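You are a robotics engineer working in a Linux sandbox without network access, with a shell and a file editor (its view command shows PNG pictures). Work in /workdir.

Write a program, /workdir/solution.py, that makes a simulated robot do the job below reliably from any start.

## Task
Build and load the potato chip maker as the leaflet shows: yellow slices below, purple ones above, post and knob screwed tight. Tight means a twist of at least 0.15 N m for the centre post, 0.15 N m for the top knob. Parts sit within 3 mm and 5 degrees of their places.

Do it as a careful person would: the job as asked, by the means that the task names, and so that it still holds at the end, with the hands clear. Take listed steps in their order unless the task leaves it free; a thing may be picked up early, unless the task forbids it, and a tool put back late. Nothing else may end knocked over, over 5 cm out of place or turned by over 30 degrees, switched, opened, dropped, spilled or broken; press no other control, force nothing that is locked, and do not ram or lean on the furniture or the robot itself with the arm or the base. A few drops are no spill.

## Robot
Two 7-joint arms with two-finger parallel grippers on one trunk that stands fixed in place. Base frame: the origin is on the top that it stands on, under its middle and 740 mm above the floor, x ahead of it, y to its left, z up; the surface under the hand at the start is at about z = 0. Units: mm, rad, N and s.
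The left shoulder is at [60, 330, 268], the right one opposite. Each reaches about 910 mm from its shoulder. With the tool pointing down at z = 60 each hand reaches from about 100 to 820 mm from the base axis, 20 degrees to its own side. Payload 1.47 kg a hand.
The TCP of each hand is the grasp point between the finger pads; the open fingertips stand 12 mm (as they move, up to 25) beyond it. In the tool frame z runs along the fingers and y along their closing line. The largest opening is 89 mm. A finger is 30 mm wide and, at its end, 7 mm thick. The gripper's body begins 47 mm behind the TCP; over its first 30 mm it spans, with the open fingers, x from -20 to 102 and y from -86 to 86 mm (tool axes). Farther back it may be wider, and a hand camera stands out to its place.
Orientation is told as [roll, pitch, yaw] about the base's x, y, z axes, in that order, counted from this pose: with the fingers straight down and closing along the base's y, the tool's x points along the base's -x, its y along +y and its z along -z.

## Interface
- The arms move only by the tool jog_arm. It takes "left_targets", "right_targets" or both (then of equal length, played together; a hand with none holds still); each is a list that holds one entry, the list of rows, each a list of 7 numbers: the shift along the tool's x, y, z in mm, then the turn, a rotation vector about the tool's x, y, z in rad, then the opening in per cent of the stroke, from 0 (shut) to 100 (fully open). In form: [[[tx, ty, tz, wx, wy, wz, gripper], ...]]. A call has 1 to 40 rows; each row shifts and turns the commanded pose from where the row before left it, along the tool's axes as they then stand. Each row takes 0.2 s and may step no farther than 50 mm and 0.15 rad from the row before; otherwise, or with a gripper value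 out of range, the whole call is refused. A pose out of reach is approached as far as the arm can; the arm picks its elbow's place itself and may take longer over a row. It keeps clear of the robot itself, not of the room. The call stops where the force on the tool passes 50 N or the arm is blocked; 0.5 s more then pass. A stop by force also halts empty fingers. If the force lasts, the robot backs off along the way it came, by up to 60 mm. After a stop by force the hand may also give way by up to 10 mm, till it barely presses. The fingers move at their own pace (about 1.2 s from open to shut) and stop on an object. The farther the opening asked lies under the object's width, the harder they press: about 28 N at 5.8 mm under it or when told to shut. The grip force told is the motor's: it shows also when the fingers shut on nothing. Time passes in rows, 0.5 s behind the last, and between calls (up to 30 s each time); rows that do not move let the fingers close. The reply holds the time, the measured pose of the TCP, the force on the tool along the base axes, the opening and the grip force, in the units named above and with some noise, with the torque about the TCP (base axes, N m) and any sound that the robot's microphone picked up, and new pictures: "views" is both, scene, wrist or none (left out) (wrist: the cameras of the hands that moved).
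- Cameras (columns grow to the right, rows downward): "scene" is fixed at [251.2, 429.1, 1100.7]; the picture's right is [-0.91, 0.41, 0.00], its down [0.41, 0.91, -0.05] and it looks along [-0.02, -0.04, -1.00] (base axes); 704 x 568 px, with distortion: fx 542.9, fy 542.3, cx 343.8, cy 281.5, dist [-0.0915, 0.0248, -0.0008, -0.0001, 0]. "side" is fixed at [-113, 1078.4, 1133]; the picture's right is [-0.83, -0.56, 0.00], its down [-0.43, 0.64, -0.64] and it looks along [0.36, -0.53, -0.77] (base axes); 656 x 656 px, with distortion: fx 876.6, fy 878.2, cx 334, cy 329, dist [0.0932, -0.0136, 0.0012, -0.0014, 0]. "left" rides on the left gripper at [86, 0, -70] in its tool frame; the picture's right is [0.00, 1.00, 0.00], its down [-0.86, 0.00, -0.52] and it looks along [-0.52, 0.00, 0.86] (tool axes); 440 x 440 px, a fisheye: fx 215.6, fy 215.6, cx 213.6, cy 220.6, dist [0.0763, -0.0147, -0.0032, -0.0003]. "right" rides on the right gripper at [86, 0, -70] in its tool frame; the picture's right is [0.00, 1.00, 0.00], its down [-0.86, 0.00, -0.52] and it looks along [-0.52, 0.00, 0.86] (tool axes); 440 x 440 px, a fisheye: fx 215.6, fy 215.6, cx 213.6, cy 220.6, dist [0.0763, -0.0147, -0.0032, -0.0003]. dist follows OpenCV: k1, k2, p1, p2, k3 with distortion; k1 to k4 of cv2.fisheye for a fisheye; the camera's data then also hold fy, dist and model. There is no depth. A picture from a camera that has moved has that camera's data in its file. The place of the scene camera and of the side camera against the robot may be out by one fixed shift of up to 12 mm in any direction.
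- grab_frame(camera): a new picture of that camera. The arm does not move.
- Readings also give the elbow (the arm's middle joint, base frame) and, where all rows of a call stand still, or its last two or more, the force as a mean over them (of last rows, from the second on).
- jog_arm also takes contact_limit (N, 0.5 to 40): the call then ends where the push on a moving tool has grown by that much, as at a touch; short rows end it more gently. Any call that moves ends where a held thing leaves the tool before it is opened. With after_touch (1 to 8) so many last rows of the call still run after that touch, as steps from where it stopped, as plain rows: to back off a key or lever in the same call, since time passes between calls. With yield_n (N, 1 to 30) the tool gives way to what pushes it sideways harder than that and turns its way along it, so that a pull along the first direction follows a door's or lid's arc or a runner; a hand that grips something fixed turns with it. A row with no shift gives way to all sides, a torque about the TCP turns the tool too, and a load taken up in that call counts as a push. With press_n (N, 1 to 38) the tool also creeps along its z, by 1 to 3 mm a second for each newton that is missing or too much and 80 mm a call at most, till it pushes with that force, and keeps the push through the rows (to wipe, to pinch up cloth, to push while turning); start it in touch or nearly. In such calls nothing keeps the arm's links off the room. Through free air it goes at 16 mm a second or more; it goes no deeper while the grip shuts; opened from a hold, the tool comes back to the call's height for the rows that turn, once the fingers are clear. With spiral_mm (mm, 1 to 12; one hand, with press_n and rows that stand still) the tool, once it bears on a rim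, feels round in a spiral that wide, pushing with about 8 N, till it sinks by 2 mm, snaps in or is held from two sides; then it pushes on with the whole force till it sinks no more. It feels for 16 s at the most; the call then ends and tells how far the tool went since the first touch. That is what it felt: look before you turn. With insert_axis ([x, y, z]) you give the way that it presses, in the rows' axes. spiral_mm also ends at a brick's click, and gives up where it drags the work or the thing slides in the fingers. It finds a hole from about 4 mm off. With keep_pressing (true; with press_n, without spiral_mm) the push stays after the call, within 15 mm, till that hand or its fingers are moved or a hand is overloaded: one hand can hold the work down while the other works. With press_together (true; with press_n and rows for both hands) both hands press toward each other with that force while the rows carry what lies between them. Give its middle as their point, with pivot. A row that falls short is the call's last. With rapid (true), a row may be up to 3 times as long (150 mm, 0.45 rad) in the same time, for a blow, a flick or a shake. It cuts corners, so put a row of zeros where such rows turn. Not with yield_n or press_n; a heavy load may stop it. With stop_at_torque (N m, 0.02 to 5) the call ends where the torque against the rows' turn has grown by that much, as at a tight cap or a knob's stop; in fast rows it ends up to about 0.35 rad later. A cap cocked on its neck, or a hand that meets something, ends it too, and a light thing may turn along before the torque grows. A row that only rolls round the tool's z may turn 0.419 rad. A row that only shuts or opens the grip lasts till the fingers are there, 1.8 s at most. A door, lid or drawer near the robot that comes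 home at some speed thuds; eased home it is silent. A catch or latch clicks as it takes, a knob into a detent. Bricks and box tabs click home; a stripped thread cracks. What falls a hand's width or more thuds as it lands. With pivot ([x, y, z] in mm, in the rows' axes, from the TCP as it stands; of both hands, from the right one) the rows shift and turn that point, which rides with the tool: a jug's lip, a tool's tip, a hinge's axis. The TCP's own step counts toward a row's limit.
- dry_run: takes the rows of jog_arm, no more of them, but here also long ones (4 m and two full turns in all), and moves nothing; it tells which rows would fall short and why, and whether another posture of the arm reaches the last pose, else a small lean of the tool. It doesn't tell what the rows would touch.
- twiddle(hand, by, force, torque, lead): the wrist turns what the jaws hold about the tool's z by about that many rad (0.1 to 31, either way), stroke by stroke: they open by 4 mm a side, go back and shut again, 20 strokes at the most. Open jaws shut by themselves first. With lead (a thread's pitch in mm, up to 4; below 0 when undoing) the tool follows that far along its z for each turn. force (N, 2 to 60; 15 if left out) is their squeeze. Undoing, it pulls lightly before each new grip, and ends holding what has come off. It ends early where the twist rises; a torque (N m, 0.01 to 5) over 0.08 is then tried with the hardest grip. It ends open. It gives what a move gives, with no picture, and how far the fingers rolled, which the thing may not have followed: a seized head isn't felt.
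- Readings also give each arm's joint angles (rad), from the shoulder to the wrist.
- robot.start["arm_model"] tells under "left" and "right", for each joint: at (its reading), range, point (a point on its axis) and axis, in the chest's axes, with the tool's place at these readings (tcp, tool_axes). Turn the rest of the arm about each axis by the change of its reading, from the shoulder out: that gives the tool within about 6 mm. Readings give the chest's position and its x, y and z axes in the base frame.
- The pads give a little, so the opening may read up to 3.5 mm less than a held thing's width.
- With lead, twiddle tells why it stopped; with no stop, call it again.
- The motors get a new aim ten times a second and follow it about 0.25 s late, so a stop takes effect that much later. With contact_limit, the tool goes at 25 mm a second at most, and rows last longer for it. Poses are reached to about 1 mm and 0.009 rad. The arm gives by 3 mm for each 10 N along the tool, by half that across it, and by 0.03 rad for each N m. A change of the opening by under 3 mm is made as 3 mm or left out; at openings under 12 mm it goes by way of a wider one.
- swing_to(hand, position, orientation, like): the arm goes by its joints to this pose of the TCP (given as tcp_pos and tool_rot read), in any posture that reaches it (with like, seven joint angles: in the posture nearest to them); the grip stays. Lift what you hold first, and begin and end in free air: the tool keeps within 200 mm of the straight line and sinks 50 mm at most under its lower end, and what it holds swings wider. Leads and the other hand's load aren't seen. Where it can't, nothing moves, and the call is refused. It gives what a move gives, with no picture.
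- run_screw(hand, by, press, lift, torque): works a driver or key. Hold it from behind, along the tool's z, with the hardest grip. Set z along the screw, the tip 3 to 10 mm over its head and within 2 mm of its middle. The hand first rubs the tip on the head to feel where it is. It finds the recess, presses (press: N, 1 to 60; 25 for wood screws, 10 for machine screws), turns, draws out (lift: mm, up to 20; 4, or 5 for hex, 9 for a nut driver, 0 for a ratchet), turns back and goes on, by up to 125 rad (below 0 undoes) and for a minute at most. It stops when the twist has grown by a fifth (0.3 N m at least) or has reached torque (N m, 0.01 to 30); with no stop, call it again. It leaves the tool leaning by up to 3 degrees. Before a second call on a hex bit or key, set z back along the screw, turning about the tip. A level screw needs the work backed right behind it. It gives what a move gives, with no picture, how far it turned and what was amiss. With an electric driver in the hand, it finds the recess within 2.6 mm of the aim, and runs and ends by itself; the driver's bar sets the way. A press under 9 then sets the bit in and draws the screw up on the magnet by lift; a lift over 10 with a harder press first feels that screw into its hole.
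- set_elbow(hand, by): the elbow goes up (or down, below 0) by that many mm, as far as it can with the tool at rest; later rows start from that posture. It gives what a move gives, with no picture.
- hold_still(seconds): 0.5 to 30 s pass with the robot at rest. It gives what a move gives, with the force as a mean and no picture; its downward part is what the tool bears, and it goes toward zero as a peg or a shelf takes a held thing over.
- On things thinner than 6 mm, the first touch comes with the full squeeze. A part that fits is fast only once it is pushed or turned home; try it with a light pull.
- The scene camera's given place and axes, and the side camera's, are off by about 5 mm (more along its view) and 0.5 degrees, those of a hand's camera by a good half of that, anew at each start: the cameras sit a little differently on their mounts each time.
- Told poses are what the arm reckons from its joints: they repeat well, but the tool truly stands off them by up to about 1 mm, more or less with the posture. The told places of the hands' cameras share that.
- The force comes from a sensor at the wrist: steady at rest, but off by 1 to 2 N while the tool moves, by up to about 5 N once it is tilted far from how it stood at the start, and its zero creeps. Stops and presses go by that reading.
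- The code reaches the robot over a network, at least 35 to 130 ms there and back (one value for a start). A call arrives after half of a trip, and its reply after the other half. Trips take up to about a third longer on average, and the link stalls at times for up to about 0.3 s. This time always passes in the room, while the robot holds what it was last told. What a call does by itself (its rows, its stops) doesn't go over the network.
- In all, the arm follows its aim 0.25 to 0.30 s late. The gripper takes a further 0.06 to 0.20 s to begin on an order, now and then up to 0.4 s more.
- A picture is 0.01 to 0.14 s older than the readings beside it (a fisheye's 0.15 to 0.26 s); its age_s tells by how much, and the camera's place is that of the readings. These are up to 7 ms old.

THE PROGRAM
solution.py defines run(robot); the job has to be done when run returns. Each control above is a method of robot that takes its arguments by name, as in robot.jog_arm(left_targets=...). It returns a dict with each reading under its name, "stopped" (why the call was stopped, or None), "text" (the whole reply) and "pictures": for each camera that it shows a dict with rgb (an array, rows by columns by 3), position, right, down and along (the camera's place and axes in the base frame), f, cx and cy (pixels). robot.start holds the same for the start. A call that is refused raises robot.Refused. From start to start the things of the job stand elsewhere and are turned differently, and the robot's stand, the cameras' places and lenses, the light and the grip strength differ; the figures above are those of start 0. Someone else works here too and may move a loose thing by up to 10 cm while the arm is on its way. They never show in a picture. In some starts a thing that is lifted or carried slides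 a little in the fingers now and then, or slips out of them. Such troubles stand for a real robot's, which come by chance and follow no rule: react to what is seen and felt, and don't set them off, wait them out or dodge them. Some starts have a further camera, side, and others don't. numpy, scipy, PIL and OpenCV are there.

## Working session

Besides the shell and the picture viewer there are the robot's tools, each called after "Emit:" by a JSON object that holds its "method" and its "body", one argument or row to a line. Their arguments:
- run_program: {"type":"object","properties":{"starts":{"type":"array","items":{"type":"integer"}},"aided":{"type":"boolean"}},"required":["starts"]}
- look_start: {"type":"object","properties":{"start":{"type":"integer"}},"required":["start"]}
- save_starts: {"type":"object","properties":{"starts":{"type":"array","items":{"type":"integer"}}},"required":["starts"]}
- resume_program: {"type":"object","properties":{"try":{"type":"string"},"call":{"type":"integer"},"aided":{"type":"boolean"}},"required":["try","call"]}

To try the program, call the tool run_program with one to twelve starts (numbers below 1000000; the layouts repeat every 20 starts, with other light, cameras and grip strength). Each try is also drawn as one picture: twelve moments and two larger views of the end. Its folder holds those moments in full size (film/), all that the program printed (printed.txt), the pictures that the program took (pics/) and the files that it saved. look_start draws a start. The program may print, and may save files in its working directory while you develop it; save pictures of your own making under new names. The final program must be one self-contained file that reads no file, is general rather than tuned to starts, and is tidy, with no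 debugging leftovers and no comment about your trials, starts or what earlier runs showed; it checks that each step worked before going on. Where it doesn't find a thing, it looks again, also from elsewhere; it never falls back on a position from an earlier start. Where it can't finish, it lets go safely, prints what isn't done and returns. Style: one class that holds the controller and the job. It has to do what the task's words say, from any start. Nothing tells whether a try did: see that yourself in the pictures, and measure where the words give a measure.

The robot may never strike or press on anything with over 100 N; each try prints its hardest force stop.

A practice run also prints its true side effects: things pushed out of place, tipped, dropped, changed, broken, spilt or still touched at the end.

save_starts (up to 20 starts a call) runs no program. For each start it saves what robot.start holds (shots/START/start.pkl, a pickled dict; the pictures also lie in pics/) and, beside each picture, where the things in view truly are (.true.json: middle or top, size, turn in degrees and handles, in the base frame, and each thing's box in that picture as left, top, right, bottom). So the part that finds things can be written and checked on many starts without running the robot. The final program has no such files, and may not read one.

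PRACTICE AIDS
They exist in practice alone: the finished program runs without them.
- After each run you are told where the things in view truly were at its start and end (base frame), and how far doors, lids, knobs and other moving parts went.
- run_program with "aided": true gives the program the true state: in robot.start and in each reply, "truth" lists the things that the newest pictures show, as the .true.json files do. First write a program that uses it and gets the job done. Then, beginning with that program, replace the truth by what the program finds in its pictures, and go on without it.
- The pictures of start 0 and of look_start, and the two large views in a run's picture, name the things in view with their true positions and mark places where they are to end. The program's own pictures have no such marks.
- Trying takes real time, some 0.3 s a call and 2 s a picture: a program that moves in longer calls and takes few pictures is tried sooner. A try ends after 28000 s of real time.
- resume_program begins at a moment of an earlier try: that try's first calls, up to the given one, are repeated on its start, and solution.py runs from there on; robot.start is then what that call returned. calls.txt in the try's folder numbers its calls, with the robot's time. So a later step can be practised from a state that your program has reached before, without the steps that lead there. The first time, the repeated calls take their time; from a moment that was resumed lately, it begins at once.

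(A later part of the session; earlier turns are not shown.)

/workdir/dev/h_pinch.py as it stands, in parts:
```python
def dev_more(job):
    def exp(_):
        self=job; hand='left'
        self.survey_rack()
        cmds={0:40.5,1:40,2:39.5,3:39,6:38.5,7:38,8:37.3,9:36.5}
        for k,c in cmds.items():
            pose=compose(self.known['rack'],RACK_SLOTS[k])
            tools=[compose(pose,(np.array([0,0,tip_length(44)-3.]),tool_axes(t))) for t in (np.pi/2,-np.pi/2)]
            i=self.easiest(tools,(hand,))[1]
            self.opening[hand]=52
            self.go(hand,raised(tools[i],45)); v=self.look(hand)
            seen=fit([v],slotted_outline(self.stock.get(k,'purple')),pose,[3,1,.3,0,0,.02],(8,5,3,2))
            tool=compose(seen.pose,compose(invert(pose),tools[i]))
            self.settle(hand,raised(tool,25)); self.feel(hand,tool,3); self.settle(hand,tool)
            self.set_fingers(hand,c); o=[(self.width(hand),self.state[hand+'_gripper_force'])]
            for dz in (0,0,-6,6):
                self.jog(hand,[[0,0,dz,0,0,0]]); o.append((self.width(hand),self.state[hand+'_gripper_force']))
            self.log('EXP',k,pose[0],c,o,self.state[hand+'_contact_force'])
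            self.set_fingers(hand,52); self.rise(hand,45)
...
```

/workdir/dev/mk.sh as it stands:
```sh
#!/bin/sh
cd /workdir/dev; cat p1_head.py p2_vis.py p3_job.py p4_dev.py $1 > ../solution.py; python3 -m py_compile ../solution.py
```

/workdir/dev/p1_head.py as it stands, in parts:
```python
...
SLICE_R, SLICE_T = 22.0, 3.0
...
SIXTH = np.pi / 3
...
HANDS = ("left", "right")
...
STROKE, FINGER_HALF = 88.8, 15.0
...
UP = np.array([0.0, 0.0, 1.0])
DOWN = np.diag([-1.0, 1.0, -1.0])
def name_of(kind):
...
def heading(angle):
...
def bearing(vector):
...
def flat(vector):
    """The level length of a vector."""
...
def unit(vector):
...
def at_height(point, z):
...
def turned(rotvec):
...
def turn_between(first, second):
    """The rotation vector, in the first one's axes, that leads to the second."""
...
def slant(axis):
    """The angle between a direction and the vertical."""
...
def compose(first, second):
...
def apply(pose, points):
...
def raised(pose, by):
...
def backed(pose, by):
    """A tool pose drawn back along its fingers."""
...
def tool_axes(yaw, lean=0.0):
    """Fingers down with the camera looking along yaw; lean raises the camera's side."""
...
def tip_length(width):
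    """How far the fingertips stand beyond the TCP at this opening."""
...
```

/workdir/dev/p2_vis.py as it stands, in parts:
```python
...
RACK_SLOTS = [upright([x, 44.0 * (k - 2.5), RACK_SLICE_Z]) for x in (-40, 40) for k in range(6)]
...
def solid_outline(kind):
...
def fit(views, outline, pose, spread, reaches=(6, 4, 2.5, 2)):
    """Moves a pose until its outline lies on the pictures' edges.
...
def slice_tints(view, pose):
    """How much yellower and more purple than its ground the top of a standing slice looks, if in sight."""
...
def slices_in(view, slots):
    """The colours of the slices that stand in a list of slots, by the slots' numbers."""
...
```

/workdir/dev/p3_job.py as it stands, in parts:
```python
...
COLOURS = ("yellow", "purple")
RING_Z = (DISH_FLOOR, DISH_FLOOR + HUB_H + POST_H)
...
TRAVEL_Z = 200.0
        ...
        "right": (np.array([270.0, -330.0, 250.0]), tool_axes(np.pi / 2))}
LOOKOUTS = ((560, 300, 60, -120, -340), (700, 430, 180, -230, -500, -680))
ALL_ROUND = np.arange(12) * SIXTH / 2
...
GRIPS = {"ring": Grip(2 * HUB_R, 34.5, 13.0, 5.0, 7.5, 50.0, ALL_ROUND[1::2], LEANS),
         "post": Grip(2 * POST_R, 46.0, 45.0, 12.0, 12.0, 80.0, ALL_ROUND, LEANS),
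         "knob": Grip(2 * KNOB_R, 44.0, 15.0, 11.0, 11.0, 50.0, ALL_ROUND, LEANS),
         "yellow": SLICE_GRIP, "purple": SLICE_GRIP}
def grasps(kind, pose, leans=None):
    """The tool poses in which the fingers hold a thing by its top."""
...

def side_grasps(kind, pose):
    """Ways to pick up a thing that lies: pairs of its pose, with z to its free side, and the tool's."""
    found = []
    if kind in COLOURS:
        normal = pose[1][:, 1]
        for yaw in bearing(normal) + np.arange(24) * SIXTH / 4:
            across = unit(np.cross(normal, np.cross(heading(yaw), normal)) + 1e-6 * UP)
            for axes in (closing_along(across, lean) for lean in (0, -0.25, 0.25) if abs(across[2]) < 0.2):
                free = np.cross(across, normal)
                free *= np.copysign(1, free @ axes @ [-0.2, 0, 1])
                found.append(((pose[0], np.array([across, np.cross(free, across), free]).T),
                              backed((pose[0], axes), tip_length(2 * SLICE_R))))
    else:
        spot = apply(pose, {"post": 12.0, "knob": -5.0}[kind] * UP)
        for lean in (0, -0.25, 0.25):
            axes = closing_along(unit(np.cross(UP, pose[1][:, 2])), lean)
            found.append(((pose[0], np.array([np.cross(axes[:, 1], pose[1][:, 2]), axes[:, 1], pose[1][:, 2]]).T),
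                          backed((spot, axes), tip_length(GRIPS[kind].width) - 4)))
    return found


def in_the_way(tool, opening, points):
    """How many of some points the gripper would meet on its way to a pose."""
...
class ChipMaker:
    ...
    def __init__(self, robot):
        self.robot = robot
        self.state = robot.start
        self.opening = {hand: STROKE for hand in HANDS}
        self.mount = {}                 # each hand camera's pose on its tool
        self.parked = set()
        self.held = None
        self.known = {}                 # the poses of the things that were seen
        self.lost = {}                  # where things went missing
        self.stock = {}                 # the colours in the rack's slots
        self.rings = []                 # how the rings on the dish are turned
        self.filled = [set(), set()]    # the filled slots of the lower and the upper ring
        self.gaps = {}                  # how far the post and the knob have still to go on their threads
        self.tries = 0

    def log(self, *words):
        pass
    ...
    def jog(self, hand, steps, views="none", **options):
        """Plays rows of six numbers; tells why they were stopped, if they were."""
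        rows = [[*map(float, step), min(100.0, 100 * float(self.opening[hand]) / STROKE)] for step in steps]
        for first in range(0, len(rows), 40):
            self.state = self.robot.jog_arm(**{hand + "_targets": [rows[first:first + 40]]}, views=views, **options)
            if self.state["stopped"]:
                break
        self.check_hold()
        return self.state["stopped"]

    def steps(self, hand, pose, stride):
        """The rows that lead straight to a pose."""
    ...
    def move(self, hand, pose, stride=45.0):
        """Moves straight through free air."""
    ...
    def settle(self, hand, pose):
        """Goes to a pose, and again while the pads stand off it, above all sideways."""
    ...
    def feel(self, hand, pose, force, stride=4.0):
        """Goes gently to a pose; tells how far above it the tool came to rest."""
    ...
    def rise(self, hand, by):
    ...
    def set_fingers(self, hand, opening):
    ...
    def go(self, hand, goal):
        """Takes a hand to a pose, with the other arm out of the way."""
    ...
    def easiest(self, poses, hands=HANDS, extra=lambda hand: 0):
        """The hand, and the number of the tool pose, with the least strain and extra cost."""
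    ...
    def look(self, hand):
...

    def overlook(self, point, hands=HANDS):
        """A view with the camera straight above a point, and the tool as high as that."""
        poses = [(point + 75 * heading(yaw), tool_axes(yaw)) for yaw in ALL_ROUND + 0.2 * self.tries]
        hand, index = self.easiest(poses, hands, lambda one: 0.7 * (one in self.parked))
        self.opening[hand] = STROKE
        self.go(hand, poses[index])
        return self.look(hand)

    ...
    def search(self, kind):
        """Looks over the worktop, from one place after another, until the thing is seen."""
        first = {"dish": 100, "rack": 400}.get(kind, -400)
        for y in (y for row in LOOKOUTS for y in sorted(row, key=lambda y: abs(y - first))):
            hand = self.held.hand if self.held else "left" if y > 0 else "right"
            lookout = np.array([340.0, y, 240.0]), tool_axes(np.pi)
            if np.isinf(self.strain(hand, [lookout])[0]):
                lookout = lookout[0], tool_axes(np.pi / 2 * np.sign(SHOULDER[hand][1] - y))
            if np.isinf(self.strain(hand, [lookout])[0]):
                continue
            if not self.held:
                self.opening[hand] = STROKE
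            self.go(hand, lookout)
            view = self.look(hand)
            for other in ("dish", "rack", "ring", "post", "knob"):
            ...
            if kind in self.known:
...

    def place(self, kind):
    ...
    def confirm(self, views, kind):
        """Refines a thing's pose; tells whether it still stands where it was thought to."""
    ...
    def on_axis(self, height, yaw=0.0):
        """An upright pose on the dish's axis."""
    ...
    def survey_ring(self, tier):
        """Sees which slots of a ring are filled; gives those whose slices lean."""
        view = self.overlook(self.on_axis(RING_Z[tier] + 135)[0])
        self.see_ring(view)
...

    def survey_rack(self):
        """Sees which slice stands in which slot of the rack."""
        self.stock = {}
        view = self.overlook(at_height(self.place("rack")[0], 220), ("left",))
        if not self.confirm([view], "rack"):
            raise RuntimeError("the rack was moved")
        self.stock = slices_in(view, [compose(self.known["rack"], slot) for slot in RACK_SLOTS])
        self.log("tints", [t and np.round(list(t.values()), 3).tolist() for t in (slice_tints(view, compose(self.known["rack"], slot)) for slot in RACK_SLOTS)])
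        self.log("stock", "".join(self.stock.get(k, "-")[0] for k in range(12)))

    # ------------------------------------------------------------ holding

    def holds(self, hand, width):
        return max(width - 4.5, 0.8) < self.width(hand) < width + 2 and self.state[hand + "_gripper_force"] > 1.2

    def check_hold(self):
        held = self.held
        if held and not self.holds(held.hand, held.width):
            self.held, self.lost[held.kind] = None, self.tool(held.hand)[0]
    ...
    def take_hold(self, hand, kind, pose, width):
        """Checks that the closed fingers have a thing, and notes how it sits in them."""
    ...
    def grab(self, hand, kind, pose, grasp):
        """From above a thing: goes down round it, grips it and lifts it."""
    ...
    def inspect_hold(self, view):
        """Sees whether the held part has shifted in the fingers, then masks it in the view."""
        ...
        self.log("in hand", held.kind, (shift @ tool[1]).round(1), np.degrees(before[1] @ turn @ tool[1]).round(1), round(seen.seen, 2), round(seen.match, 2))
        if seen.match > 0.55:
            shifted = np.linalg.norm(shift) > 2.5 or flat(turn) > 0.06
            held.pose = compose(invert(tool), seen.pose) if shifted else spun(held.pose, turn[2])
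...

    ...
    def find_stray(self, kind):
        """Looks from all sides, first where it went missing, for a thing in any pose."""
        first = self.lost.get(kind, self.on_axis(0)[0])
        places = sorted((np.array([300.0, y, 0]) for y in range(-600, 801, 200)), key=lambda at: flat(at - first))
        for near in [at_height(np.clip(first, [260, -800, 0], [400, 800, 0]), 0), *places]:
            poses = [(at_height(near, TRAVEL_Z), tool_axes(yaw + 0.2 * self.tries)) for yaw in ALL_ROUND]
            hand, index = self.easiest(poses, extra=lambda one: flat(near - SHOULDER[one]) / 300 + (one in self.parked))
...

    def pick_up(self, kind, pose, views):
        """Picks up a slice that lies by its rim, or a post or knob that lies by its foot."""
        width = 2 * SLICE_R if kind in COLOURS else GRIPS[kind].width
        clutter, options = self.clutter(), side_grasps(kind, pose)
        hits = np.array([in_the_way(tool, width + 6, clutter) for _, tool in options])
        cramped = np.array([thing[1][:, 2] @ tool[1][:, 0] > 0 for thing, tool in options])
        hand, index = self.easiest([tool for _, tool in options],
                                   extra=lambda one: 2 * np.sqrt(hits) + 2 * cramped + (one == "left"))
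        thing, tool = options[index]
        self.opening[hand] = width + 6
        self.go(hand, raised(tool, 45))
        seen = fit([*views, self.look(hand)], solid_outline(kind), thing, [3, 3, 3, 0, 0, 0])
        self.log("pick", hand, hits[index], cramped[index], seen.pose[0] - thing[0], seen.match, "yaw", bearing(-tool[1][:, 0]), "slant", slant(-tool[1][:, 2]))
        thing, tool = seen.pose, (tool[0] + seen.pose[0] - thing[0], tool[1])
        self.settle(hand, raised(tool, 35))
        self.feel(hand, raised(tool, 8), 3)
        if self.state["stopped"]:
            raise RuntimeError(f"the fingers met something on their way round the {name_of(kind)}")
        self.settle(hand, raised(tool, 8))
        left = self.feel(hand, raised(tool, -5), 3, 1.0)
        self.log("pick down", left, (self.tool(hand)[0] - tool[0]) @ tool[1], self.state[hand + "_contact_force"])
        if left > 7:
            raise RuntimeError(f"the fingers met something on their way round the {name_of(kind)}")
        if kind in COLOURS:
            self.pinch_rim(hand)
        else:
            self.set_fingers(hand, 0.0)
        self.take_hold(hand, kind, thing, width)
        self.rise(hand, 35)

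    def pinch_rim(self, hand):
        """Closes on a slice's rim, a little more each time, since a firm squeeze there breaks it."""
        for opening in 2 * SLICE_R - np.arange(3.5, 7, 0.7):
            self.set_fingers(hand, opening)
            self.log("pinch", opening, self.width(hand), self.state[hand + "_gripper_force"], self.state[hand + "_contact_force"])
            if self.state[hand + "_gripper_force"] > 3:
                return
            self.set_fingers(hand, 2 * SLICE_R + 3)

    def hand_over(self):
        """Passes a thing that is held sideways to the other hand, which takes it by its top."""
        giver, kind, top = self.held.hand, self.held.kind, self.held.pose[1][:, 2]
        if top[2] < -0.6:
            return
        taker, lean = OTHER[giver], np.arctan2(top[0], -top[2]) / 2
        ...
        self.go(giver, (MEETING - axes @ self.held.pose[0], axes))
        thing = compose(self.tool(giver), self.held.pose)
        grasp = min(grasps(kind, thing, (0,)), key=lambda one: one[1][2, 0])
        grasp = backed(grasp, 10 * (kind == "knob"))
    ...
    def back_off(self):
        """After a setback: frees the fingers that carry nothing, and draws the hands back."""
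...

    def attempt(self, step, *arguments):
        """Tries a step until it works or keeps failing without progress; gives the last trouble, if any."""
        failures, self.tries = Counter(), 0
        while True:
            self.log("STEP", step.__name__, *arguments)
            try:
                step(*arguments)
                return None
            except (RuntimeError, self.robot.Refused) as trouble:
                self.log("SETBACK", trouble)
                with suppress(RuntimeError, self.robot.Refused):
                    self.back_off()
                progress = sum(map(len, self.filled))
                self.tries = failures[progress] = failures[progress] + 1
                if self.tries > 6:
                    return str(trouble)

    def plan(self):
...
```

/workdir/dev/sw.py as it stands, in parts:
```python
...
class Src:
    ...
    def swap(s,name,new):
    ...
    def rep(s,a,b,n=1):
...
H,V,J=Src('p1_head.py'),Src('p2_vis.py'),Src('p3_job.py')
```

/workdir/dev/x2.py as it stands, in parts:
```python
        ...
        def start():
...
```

Emit:
{"method": "resume_program", "body": {
  "try": "019_start56",
  "call": 508
}}

```text
start 56: the program ran to its end; ended at 826 s after 33 calls; force stops 0; side effects: ch slice13 broken; picture: runs/023_start56/film.png
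truly, at the start (base frame, mm): drip dish middle [286.0, 307.0, 21.0], turned -11.0 degrees; slotted ring middle [167.0, -130.0, 13.0], turned -88.0 degrees; yellow potato slice middle [179.0, 522.0, 28.0], turned -81.0 degrees; yellow potato slice middle [222.0, 529.0, 28.0], turned -81.0 degrees; yellow potato slice middle [266.0, 536.0, 28.0], turned -81.0 degrees; yellow potato slice middle [309.0, 543.0, 28.0], turned -81.0 degrees; yellow potato slice middle [353.0, 550.0, 28.0], turned -81.0 degrees; yellow potato slice middle [396.0, 557.0, 28.0], turned -81.0 degrees; slotted ring middle [315.0, -36.0, 13.0], turned -88.0 degrees; purple potato slice middle [166.0, 601.0, 28.0], turned -81.0 degrees; purple potato slice middle [210.0, 608.0, 28.0], turned -81.0 degrees; purple potato slice middle [253.0, 615.0, 28.0], turned -81.0 degrees; purple potato slice middle [297.0, 622.0, 28.0], turned -81.0 degrees; purple potato slice middle [340.0, 629.0, 28.0], turned -81.0 degrees; purple potato slice middle [383.0, 636.0, 28.0], turned -81.0 degrees; centre post middle [334.0, -165.0, 49.0], turned 92.0 degrees
truly, at the end (base frame, mm): drip dish middle [285.0, 308.0, 21.0], turned -10.0 degrees; slotted ring middle [286.0, 307.0, 19.0], turned -95.0 degrees; yellow potato slice middle [333.0, 329.0, 35.0], turned -155.0 degrees; yellow potato slice middle [327.0, 278.0, 35.0], turned 145.0 degrees; yellow potato slice middle [290.0, 358.0, 35.0], turned -95.0 degrees; yellow potato slice middle [282.0, 257.0, 35.0], turned 84.0 degrees; yellow potato slice middle [247.0, 336.0, 35.0], turned 145.0 degrees; yellow potato slice middle [242.0, 287.0, 35.0], turned -155.0 degrees; slotted ring middle [285.0, 307.0, 95.0], turned -28.0 degrees; purple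 potato slice middle [166.0, 601.0, 28.0], turned -81.0 degrees; purple potato slice middle [210.0, 608.0, 28.0], turned -81.0 degrees; purple potato slice middle [253.0, 615.0, 28.0], turned -81.0 degrees; purple potato slice middle [306.0, 575.0, 19.0], turned -115.0 degrees; purple potato slice middle [283.0, 358.0, 111.0], turned -88.0 degrees; purple potato slice middle [244.0, 281.0, 111.0], turned -148.0 degrees; centre post middle [285.0, 308.0, 72.0], turned 142.0 degrees
(50.0, 0.1, -0.2, None)
42 (42.4, 1.0, 0.0, None) (42.4, 1.6, 0.0, None) (42.4, 1.1, -0.1, None)
41 (48.8, 1.2, -0.1, 'stopped in row 2 (left hand): the held thing left the tool; the commanded pose is now the measured one') (42.0, 0.3, -0.2, None) (42.0, 0.6, -0.2, None)
40.5 (44.5, 1.2, -0.1, 'stopped in row 2 (left hand): the held thing left the tool; the commanded pose is now the measured one') (40.9, 0.1, -0.2, None) (40.9, 0.0, -0.1, None)
40 (39.5, 0.1, -0.3, None) (39.5, 0.0, -0.1, None) (39.5, 0.0, -0.2, None)
39.5 (39.5, 0.1, -0.2, None) (39.5, 0.1, -0.2, None) (39.5, 0.0, -0.1, None)
39 (39.1, 0.4, 0.0, None) (39.1, 0.6, 0.0, None) (39.1, 0.6, -0.1, None)
38 (38.4, 1.1, 0.0, None) (38.4, 1.0, 0.1, None) (38.4, 1.1, 0.1, None)
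37 (37.2, 0.1, -0.1, None) (37.2, 0.0, -0.1, None) (37.2, 0.2, -0.2, None)
```

```bash
cd /workdir/dev && cat > ../solution.py <<'E'
def run(robot):
    def j(c,dz=0,n=1):
        d=robot.jog_arm(left_targets=[[[0,0,dz,0,0,0,c/0.888]]*n]); return d['left_width'],d['left_gripper_force'],d['left_contact_force'][2],d['stopped']
    print(j(41.5,0,2),j(41.5,-10,3),[j(41.5,0,10) for _ in range(6)],j(41.5,10,3),j(50,0,2),j(50,-20,3))
E
```

```text
(no output)
```

Emit:
{"method": "resume_program", "body": {
  "try": "019_start56",
  "call": 508
}}

```text
start 56: the program ran to its end; ended at 811 s after 11 calls; force stops 0; side effects: none; picture: runs/024_start56/film.png
truly, at the start (base frame, mm): drip dish middle [286.0, 307.0, 21.0], turned -11.0 degrees; slotted ring middle [167.0, -130.0, 13.0], turned -88.0 degrees; yellow potato slice middle [179.0, 522.0, 28.0], turned -81.0 degrees; yellow potato slice middle [222.0, 529.0, 28.0], turned -81.0 degrees; yellow potato slice middle [266.0, 536.0, 28.0], turned -81.0 degrees; yellow potato slice middle [309.0, 543.0, 28.0], turned -81.0 degrees; yellow potato slice middle [353.0, 550.0, 28.0], turned -81.0 degrees; yellow potato slice middle [396.0, 557.0, 28.0], turned -81.0 degrees; slotted ring middle [315.0, -36.0, 13.0], turned -88.0 degrees; purple potato slice middle [166.0, 601.0, 28.0], turned -81.0 degrees; purple potato slice middle [210.0, 608.0, 28.0], turned -81.0 degrees; purple potato slice middle [253.0, 615.0, 28.0], turned -81.0 degrees; purple potato slice middle [297.0, 622.0, 28.0], turned -81.0 degrees; purple potato slice middle [340.0, 629.0, 28.0], turned -81.0 degrees; purple potato slice middle [383.0, 636.0, 28.0], turned -81.0 degrees; centre post middle [334.0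, -165.0, 49.0], turned 92.0 degrees
truly, at the end (base frame, mm): drip dish middle [285.0, 308.0, 21.0], turned -10.0 degrees; slotted ring middle [286.0, 307.0, 19.0], turned -95.0 degrees; yellow potato slice middle [333.0, 329.0, 35.0], turned -155.0 degrees; yellow potato slice middle [327.0, 278.0, 35.0], turned 145.0 degrees; yellow potato slice middle [290.0, 358.0, 35.0], turned -95.0 degrees; yellow potato slice middle [282.0, 257.0, 35.0], turned 84.0 degrees; yellow potato slice middle [247.0, 336.0, 35.0], turned 145.0 degrees; yellow potato slice middle [242.0, 287.0, 35.0], turned -155.0 degrees; slotted ring middle [285.0, 307.0, 95.0], turned -28.0 degrees; purple potato slice middle [166.0, 601.0, 28.0], turned -81.0 degrees; purple potato slice middle [210.0, 608.0, 28.0], turned -81.0 degrees; purple potato slice middle [253.0, 615.0, 28.0], turned -81.0 degrees; purple potato slice middle [329.0, 567.0, 40.0], turned -108.0 degrees; purple potato slice middle [283.0, 358.0, 111.0], turned -88.0 degrees; purple potato slice middle [244.0, 281.0, 111.0], turned -148.0 degrees; centre post middle [285.0, 308.0, 72.0], turned 142.0 degrees
(41.6, 3.2, 0.4, None) (41.6, 2.9, -0.6, None) [(41.6, 3.4, -0.4, None), (41.6, 3.2, -0.3, None), (41.6, 2.4, -0.4, None), (41.6, 3.2, -0.4, None), (41.6, 3.0, -0.4, None), (41.6, 3.0, -0.4, None)] (41.6, 2.5, 0.1, 'stopped in row 3 (left hand): the held thing left the tool; the commanded pose is now the measured one') (50.4, 0.0, -0.1, None) (50.4, 0.0, -0.4, None)
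```

```bash
cd /workdir/dev && sed -i 's/cmds={.*/cmds={0:(39.5,1),1:(39.5,4),2:(39.5,5),3:(39.5,6),6:(39.5,7),7:(39.5,8),8:(41.5,8),9:(41,8)}/; s/for k,c in cmds/for k,(c,dep) in cmds/; s/tip_length(44)-3\./tip_length(44)-dep/; s/pose\[0\],c,o/pose[0],c,dep,o/' h_pinch.py && python3 res.py 019_start53 25 "load 0" 1 h_pinch.py
```

```text
(no output)
```

Emit:
{"method": "resume_program", "body": {
  "try": "019_start53",
  "call": 25
}}

```text
start 53: the program ran to its end; ended at 202 s after 140 calls; force stops 0; side effects: none; picture: runs/025_start53/film.png
truly, at the start (base frame, mm): drip dish middle [332.0, 117.0, 21.0], turned -17.0 degrees; slotted ring middle [226.0, -305.0, 13.0], turned -91.0 degrees; yellow potato slice middle [230.0, 372.0, 28.0], turned -75.0 degrees; yellow potato slice middle [273.0, 384.0, 28.0], turned -75.0 degrees; yellow potato slice middle [315.0, 395.0, 28.0], turned -75.0 degrees; yellow potato slice middle [358.0, 406.0, 28.0], turned -75.0 degrees; yellow potato slice middle [400.0, 418.0, 28.0], turned -75.0 degrees; yellow potato slice middle [443.0, 429.0, 28.0], turned -75.0 degrees; slotted ring middle [378.0, -218.0, 13.0], turned -91.0 degrees; purple potato slice middle [210.0, 450.0, 28.0], turned -75.0 degrees; purple potato slice middle [252.0, 461.0, 28.0], turned -75.0 degrees; purple potato slice middle [295.0, 472.0, 28.0], turned -75.0 degrees; purple potato slice middle [337.0, 484.0, 28.0], turned -75.0 degrees; purple potato slice middle [380.0, 495.0, 28.0], turned -75.0 degrees; purple potato slice middle [422.0, 506.0, 28.0], turned -75.0 degrees; centre post middle [390.0, -348.0, 49.0], turned 89.0 degrees
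truly, at the end (base frame, mm): drip dish middle [332.0, 117.0, 21.0], turned -17.0 degrees; slotted ring middle [226.0, -305.0, 13.0], turned -91.0 degrees; yellow potato slice middle [230.0, 373.0, 28.0], turned -75.0 degrees; yellow potato slice middle [273.0, 384.0, 28.0], turned -75.0 degrees; yellow potato slice middle [315.0, 395.0, 28.0], turned -75.0 degrees; yellow potato slice middle [358.0, 407.0, 28.0], turned -75.0 degrees; yellow potato slice middle [400.0, 418.0, 28.0], turned -75.0 degrees; yellow potato slice middle [443.0, 430.0, 28.0], turned -75.0 degrees; slotted ring middle [333.0, 116.0, 19.0], turned -67.0 degrees; purple potato slice middle [210.0, 450.0, 28.0], turned -75.0 degrees; purple potato slice middle [252.0, 461.0, 28.0], turned -75.0 degrees; purple potato slice middle [294.0, 473.0, 28.0], turned -75.0 degrees; purple potato slice middle [337.0, 484.0, 28.0], turned -75.0 degrees; purple potato slice middle [379.0, 495.0, 28.0], turned -75.0 degrees; purple potato slice middle [422.0, 507.0, 28.0], turned -75.0 degrees; centre post middle [390.0, -348.0, 49.0], turned 89.0 degrees
```

```bash
cd /workdir && grep -E "EXP|SETB|heard|Error|stopped" runs/025_*/log.txt | cut -c1-250
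```

```text
[22 69.2] EXP 0 [444.78 428.49  29.65] 39.5 1 [(41.6, 3.0), (41.6, 3.4), (41.6, 3.3), (41.6, 2.5), (41.6, 3.1)] [-0.2, -0.4, 2.8]
[40 89.1] EXP 1 [402.25 417.23  29.65] 39.5 4 [(41.3, 4.1), (41.3, 4.3), (41.3, 4.3), (41.3, 4.1), (41.3, 4.0)] [-0.3, 0.2, 0.1]
[60 109.6] EXP 2 [359.71 405.97  29.65] 39.5 5 [(41.6, 3.3), (41.6, 3.8), (41.6, 3.0), (41.6, 2.8), (41.6, 3.0)] [-0.1, 0.3, 0.5]
[76 126.6] EXP 3 [317.18 394.71  29.65] 39.5 6 [(41.6, 4.1), (41.6, 4.8), (41.6, 4.3), (41.3, 4.0), (41.3, 4.7)] [-0.7, 0.5, 1.7]
[91 144.9] EXP 6 [424.3  505.83  29.65] 39.5 7 [(41.3, 4.6), (41.3, 3.9), (41.3, 4.1), (41.3, 4.5), (41.3, 4.3)] [-0.1, 0.0, -0.1]
[105 160.5] EXP 7 [381.77 494.57  29.65] 39.5 8 [(41.6, 3.3), (41.6, 3.2), (41.6, 3.3), (41.6, 3.3), (41.6, 2.7)] [0.2, 0.1, 0.1]
[121 177.8] EXP 8 [339.24 483.3   29.65] 41.5 8 [(42.4, 2.4), (42.4, 2.1), (42.4, 2.1), (42.4, 1.5), (42.4, 1.2)] [0.2, 0.3, 0.0]
[135 193.4] EXP 9 [296.7  472.04  29.65] 41 8 [(42.1, 2.2), (42.1, 2.2), (42.1, 2.5), (42.1, 1.6), (42.1, 2.3)] [-0.2, 0.2, 0.3]
```

```bash
cd /workdir/dev && sed -i 's/cmds={.*/cmds={9:(41.5,5),9.1:(40.5,5),9.2:(39.5,5),9.3:(38.5,5)}/; s/RACK_SLOTS\[k\]/RACK_SLOTS[int(k)]/; s/^        self.survey_rack()/        self.rise(hand,50); self.survey_rack()/' h_pinch.py && python3 res.py 019_start56 489 "load 1" 1 h_pinch.py
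```

```text
(no output)
```

Emit:
{"method": "resume_program", "body": {
  "try": "019_start56",
  "call": 508
}}

```text
start 56: the program ran to its end; ended at 863 s after 63 calls; force stops 0; side effects: ch slice13 broken; picture: runs/026_start56/film.png
truly, at the start (base frame, mm): drip dish middle [286.0, 307.0, 21.0], turned -11.0 degrees; slotted ring middle [167.0, -130.0, 13.0], turned -88.0 degrees; yellow potato slice middle [179.0, 522.0, 28.0], turned -81.0 degrees; yellow potato slice middle [222.0, 529.0, 28.0], turned -81.0 degrees; yellow potato slice middle [266.0, 536.0, 28.0], turned -81.0 degrees; yellow potato slice middle [309.0, 543.0, 28.0], turned -81.0 degrees; yellow potato slice middle [353.0, 550.0, 28.0], turned -81.0 degrees; yellow potato slice middle [396.0, 557.0, 28.0], turned -81.0 degrees; slotted ring middle [315.0, -36.0, 13.0], turned -88.0 degrees; purple potato slice middle [166.0, 601.0, 28.0], turned -81.0 degrees; purple potato slice middle [210.0, 608.0, 28.0], turned -81.0 degrees; purple potato slice middle [253.0, 615.0, 28.0], turned -81.0 degrees; purple potato slice middle [297.0, 622.0, 28.0], turned -81.0 degrees; purple potato slice middle [340.0, 629.0, 28.0], turned -81.0 degrees; purple potato slice middle [383.0, 636.0, 28.0], turned -81.0 degrees; centre post middle [334.0, -165.0, 49.0], turned 92.0 degrees
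truly, at the end (base frame, mm): drip dish middle [285.0, 308.0, 21.0], turned -10.0 degrees; slotted ring middle [286.0, 307.0, 19.0], turned -95.0 degrees; yellow potato slice middle [333.0, 329.0, 35.0], turned -155.0 degrees; yellow potato slice middle [327.0, 278.0, 35.0], turned 145.0 degrees; yellow potato slice middle [290.0, 358.0, 35.0], turned -95.0 degrees; yellow potato slice middle [282.0, 257.0, 35.0], turned 84.0 degrees; yellow potato slice middle [247.0, 336.0, 35.0], turned 145.0 degrees; yellow potato slice middle [242.0, 287.0, 35.0], turned -155.0 degrees; slotted ring middle [285.0, 307.0, 95.0], turned -28.0 degrees; purple potato slice middle [166.0, 601.0, 28.0], turned -81.0 degrees; purple potato slice middle [210.0, 608.0, 28.0], turned -81.0 degrees; purple potato slice middle [253.0, 614.0, 28.0], turned -81.0 degrees; purple potato slice middle [340.0, 631.0, 22.0], turned 120.0 degrees; purple potato slice middle [283.0, 358.0, 111.0], turned -88.0 degrees; purple potato slice middle [244.0, 281.0, 111.0], turned -148.0 degrees; centre post middle [285.0, 308.0, 72.0], turned 142.0 degrees
```

```bash
cd /workdir && grep -E "EXP|SETB|heard|Error|stopped" runs/026_*/log.txt | cut -c1-250
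```

```text
[11 804.7]   jog_arm {'stopped': 'stopped in row 2 (left hand): the held thing left the tool; the commanded pose is now the measured one'}
[15 808.0] EXP 9 [254.4  614.04  29.84] 41.5 5 [(50.4, 0.8), (41.6, 0.8), (41.6, 0.7), (41.6, 0.5), (41.6, 0.1)] [0.1, 0.5, -0.7]
[31 824.6] EXP 9.1 [254.4  614.04  29.84] 40.5 5 [(40.9, 0.4), (40.9, 0.4), (40.9, 0.7), (40.9, 1.3), (40.9, 0.1)] [-0.4, 0.5, -0.4]
[43 838.0]   jog_arm {'stopped': 'stopped in row 2 (left hand): the held thing left the tool; the commanded pose is now the measured one'}
[47 841.3] EXP 9.2 [254.4  614.04  29.84] 39.5 5 [(40.5, 0.9), (40.5, 1.4), (40.5, 1.2), (40.5, 1.2), (40.5, 1.2)] [-0.1, 0.1, -0.2]
[58 853.4] EXP 9.3 [254.4  614.04  29.84] 38.5 5 [(39.5, 3.3), (39.5, 2.8), (39.5, 3.7), (39.5, 2.8), (39.5, 3.4)] [0.0, 0.2, -0.4]
```

```bash
cd /workdir/dev && python3 - <<'E'
from sw import *
J.rep('LOOKOUTS = ((560, 300, 60, -120, -340), (700, 430, 180, -230, -500, -680))','LOOKOUTS = np.arange(-480.0, 481, 160)  # along the worktop, from the dish')
J.swap('side_grasps','''
def fallen_grasps(kind, pose):
    """Ways to pick up a fallen thing: its pose with z to its free side, the tool's pose, the width gripped."""
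    def facing_up(across, free):
        return pose[0], np.array([across, np.cross(free, across), free]).T

    found, leans = [], (0, -0.25, 0.25)
    if kind not in COLOURS:
        spot, width = apply(pose, {"post": 12.0, "knob": -5.0}[kind] * UP), GRIPS[kind].width
        across = unit(np.cross(UP, pose[1][:, 2]))
        thing = facing_up(np.cross(across, pose[1][:, 2]), pose[1][:, 2])
        return [(thing, backed((spot, closing_along(across, lean)), tip_length(width) - 4), width) for lean in leans]
    normal = pose[1][:, 1]
    if abs(normal[2]) < 0.6:
        level = unit(np.cross(normal, UP))
        thing = facing_up(level, np.cross(level, normal))
        found += [(thing, tool, SLICE_T) for tool in grasps(kind, thing)]
    for yaw in bearing(normal) + np.arange(24) * SIXTH / 4:
        across = unit(np.cross(normal, np.cross(heading(yaw), normal)) + 1e-6 * UP)
        for axes in (closing_along(across, lean) for lean in leans if abs(across[2]) < 0.2):
            free = np.cross(across, normal)
            thing = facing_up(across, free * np.copysign(1, free @ axes @ [-0.2, 0, -1]))
            found.append((thing, backed((pose[0], axes), tip_length(2 * SLICE_R)), 2 * SLICE_R))
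    return found
''')
E
python3 - <<'E'
from lib import *
exec(open('/workdir/dev/p3_job.py').read())
a=closing_along(np.array([0,1.,0])); print(a, np.linalg.det(a), DOWN)
for tilt in (0,20,50,90):
    pose=(np.array([300.,0,20]),Rotation.from_euler('ZX',[30,tilt],degrees=True).as_matrix())
    o=fallen_grasps('yellow',pose); print(tilt,len(o))
    for th,t,w in o[:1]+o[-3:-2]: print('  ',w,'free',th[1][:,2],'in tool',th[1][:,2]@t[1],'det',np.linalg.det(th[1]).round(2),'toolz',t[1][:,2],t[0])
E
```

```text
[[-1.  0.  0.]
 [ 0.  1.  0.]
 [ 0.  0. -1.]] 1.0 [[-1.  0.  0.]
 [ 0.  1.  0.]
 [ 0.  0. -1.]]
0 80
   3.0 free [0. 0. 1.] in tool [ 0.  0. -1.] det 1.0 toolz [ 0.  0. -1.] [300.     0.    48.73]
   44.0 free [-0. -0.  1.] in tool [-0.  0. -1.] det 1.0 toolz [ 0.  0. -1.] [300.    -0.    43.83]
20 44
   3.0 free [ 0.17 -0.3   0.94] in tool [ 0.  0. -1.] det 1.0 toolz [-0.17  0.3  -0.94] [304.91  -8.51  46.99]
   44.0 free [ 0.34 -0.19  0.92] in tool [-0.35 -0.   -0.94] det 1.0 toolz [-0.15 -0.1  -0.98] [303.6    2.42  43.43]
50 18
   44.0 free [ 0.2  -0.75  0.63] in tool [ 0.77  0.   -0.63] det 1.0 toolz [ 0.12  0.05 -0.99] [297.13  -1.11  43.63]
   44.0 free [ 0.55 -0.55  0.63] in tool [-0.77  0.   -0.63] det 1.0 toolz [-0.1  -0.08 -0.99] [302.4    1.94  43.63]
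90 72
   44.0 free [0.71 0.71 0.  ] in tool [-1.  0.  0.] det 1.0 toolz [-0.  0. -1.] [300.    -0.    43.83]
   44.0 free [0.87 0.5  0.  ] in tool [-1.  0. -0.] det 1.0 toolz [-0.  0. -1.] [300.    -0.    43.83]
```

```bash
cd /workdir/dev && python3 - <<'E'
from sw import *
J.rep('free @ axes @ [-0.2, 0, -1]','free @ axes @ [-0.2, 0, 1]')
J.rep('facing_up','posed',4)
J.rep('''        self.tries = 0

''','''        self.failures = Counter()       # those of the present step, by the number of slices in place

    @property
    def tries(self):
        """How often the present step has failed at the point where it now is."""
        return self.failures[sum(map(len, self.filled))]

''')
J.swap('attempt','''
    def attempt(self, step, *arguments):
        """Tries a step until it works or keeps failing without progress; gives the last trouble, if any."""
        self.failures.clear()
        while True:
            self.log("STEP", step.__name__, *arguments)
            try:
                step(*arguments)
                return None
            except (RuntimeError, self.robot.Refused) as trouble:
                self.log("SETBACK", trouble)
                with suppress(RuntimeError, self.robot.Refused):
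                    self.back_off()
                self.failures[sum(map(len, self.filled))] += 1
                if self.tries > 6:
                    return str(trouble)
''')
J.swap('overlook','''
    def overlook(self, point, ahead, hands=HANDS):
        """A view from a point, or from so far ahead of it; at 75 the camera is straight above it."""
        poses = [(point + ahead * heading(yaw), tool_axes(yaw)) for yaw in ALL_ROUND + 0.2 * self.tries]
        hand, index = self.easiest(poses, hands, lambda one: 0.7 * (one in self.parked))
        self.opening[hand] = STROKE
        self.go(hand, poses[index])
        return self.look(hand)
''')
J.rep('self.overlook(self.on_axis(RING_Z[tier] + 135)[0])','self.overlook(self.on_axis(RING_Z[tier] + 135)[0], 75)')
J.swap('survey_rack','''
    def survey_rack(self):
        """Sees which slice stands in which slot of the rack."""
        self.stock = {}
        for _ in range(2):
            view = self.overlook(at_height(self.place("rack")[0], TRAVEL_Z), -20, ("left",))
            if self.confirm([view], "rack"):
                break
        self.stock = slices_in(view, [compose(self.known["rack"], slot) for slot in RACK_SLOTS])
        self.log("tints", [t and np.round(list(t.values()), 3).tolist() for t in (slice_tints(view, compose(self.known["rack"], slot)) for slot in RACK_SLOTS)])
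        self.log("stock", "".join(self.stock.get(k, "-")[0] for k in range(12)))
''')
J.rep('''        first = {"dish": 100, "rack": 400}.get(kind, -400)
        for y in (y for row in LOOKOUTS for y in sorted(row, key=lambda y: abs(y - first))):
''','''        middle = 140 if kind == "dish" else self.place("dish")[0][1]
        first = middle + {"dish": 0, "rack": 300}.get(kind, -450)
        for y in sorted(middle + LOOKOUTS + 15 * self.tries, key=lambda y: abs(y - first)):
''')
J.swap('holds','''
    def holds(self, hand, width):
        """Whether the fingers rest on something that wide; the force of a light pinch tells too little."""
        pressing = self.opening[hand] > 0 or self.state[hand + "_gripper_force"] > 3
        return pressing and max(width - 5.5, 0.8) < self.width(hand) < width + 2
''')
J.swap('check_hold','''
    def check_hold(self, seen=True):
        held = self.held
        if held and not (seen and self.holds(held.hand, held.width)):
            self.held, self.lost[held.kind] = None, self.tool(held.hand)[0]
            raise RuntimeError(f"the {name_of(held.kind)} slipped out of the fingers")
''')
J.rep('''        if seen.match > 0.55:
            shifted''','''        self.check_hold(seen.match > 0.3 or self.opening[held.hand] == 0)
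        if seen.match > 0.55:
            shifted''')
J.rep('''        first = self.lost.get(kind, self.on_axis(0)[0])
        places = sorted((np.array([300.0, y, 0]) for y in range(-600, 801, 200)), key=lambda at: flat(at - first))
        for near in [at_height(np.clip(first, [260, -800, 0], [400, 800, 0]), 0), *places]:
''','''        dish = self.on_axis(0)[0]
        first, places = self.lost.get(kind, dish), [np.array([300.0, y, 0]) for y in dish[1] + LOOKOUTS]
        nearest = np.clip(first, places[0] - [40, 0, 0], places[-1] + [100, 0, 0])
        for near in [nearest, *sorted(places, key=lambda at: flat(at - first))]:
''')
J.swap('pick_up','''
    def pick_up(self, kind, pose, views):
        """Picks up a fallen thing: a slice by its faces or else its rim, a post or knob by its foot."""
        clutter, options = self.clutter(), fallen_grasps(kind, pose)
        costs = np.array([2 * np.sqrt(in_the_way(tool, max(width + 7, 24), clutter)) + width / 10
                          + 2 * (thing[1][:, 2] @ tool[1][:, 0] > 0.3) for thing, tool, width in options])
        hand, index = self.easiest([tool for _, tool, _ in options], extra=lambda one: costs + (one in self.parked))
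        thing, tool, width = options[index]
        self.opening[hand] = max(width + 7, 24)
        self.go(hand, raised(tool, 45))
        seen = fit([*views, self.look(hand)], solid_outline(kind), thing, [3, 3, 3, 0, 0, 0])
        self.log("pick", hand, width, costs[index], seen.pose[0] - thing[0], seen.match, "yaw", bearing(-tool[1][:, 0]), "slant", slant(-tool[1][:, 2]))
        thing, tool = seen.pose, (tool[0] + seen.pose[0] - thing[0], tool[1])
        if width == SLICE_T:
            self.grab(hand, kind, thing, tool)
            return
        self.settle(hand, raised(tool, 35))
        if self.feel(hand, raised(tool, 8), 3) < 2:
            self.settle(hand, raised(tool, 8))
        left = self.feel(hand, raised(tool, -5), 3, 1.0)
        self.log("pick down", left, (self.tool(hand)[0] - tool[0]) @ tool[1], self.state[hand + "_contact_force"])
        if left > 7:
            raise RuntimeError(f"the fingers met something on their way round the {name_of(kind)}")
        if kind in COLOURS:
            self.pinch_rim(hand)
        else:
            self.set_fingers(hand, 0.0)
        self.take_hold(hand, kind, thing, width)
        self.rise(hand, 35)
''')
J.swap('pinch_rim','''
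    def pinch_rim(self, hand):
        """Closes on a slice's rim, a little more each time, since a firm squeeze there spoils it."""
        for opening in 2 * SLICE_R - np.arange(1.8, 6, 0.5):
            forces = []
            for _ in range(3):
                self.set_fingers(hand, opening)
                forces.append(self.state[hand + "_gripper_force"])
            self.log("pinch", opening, self.width(hand), forces, self.state[hand + "_contact_force"])
            if np.mean(forces) > 1.4:
                return
            self.set_fingers(hand, 2 * SLICE_R + 3)
        raise RuntimeError("the fingers missed the slice's rim")
''')
J.rep('''        thing = compose(self.tool(giver), self.held.pose)
''','''        self.inspect_hold(self.look(giver))
        thing = compose(self.tool(giver), self.held.pose)
''')
E
cat > h_drop.py <<'E'

def dev_more(job):
    # drops carried things on purpose, to exercise the recovery
    rng=np.random.default_rng(int(abs(job.robot.start['pictures']['left']['f'])*1000)+SEED)
    orig=job.travel; count=Counter()
    def travel(hand,goal):
        h=job.held
        if h and h.hand==hand and h.kind in DROP and count[h.kind]<DROP[h.kind] and job.tool(hand)[0][2]<130 and not job.tries:
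            count[h.kind]+=1
            s=job.tool(hand); f=rng.uniform(0,1)**2*FAR; z=rng.uniform(120,200) if f<.1 else 200
            job.move(hand,(at_height(s[0],max(z,s[0][2])),s[1]))
            to=(at_height(s[0]+f*(goal[0]-s[0]),z),s[1]@turned(f*turn_between(s[1],goal[1])*.5))
            st=job.steps(hand,to,15.); d=np.array(st[-1])
            rows=[[*map(float,x),0.] for x in st]+[[*map(float,d*.5),(h.width+12)/.888]]*3
            job.log('DROP',h.kind,f,to[0]); job.state=job.robot.jog_arm(**{hand+'_targets':[rows[-40:]]})
            job.set_fingers(hand,0.)
        orig(hand,goal)
    job.travel=travel
    of=job.find_stray
    def find_stray(kind):
        p,v=of(kind)
        T=[t for t in job.state.get('truth') or [] if kind in t['name']]
        if T: t=min(T,key=lambda t:np.linalg.norm(t['centre']-p[0])); job.log('stray truth',t['centre'],t['tilt'],t['yaw'],t['foot_top_z'])
        return p,v
    job.find_stray=find_stray
E
cat h_drop.py > _h.py; cat >> _h.py <<'E'
SEED=0; FAR=1.0; DROP={'yellow':3}
def dev_hook(job):
    dev_more(job); p=job.plan(); job.plan=lambda:p[:4]
E
./mk.sh _h.py
```

```text
(no output)
```

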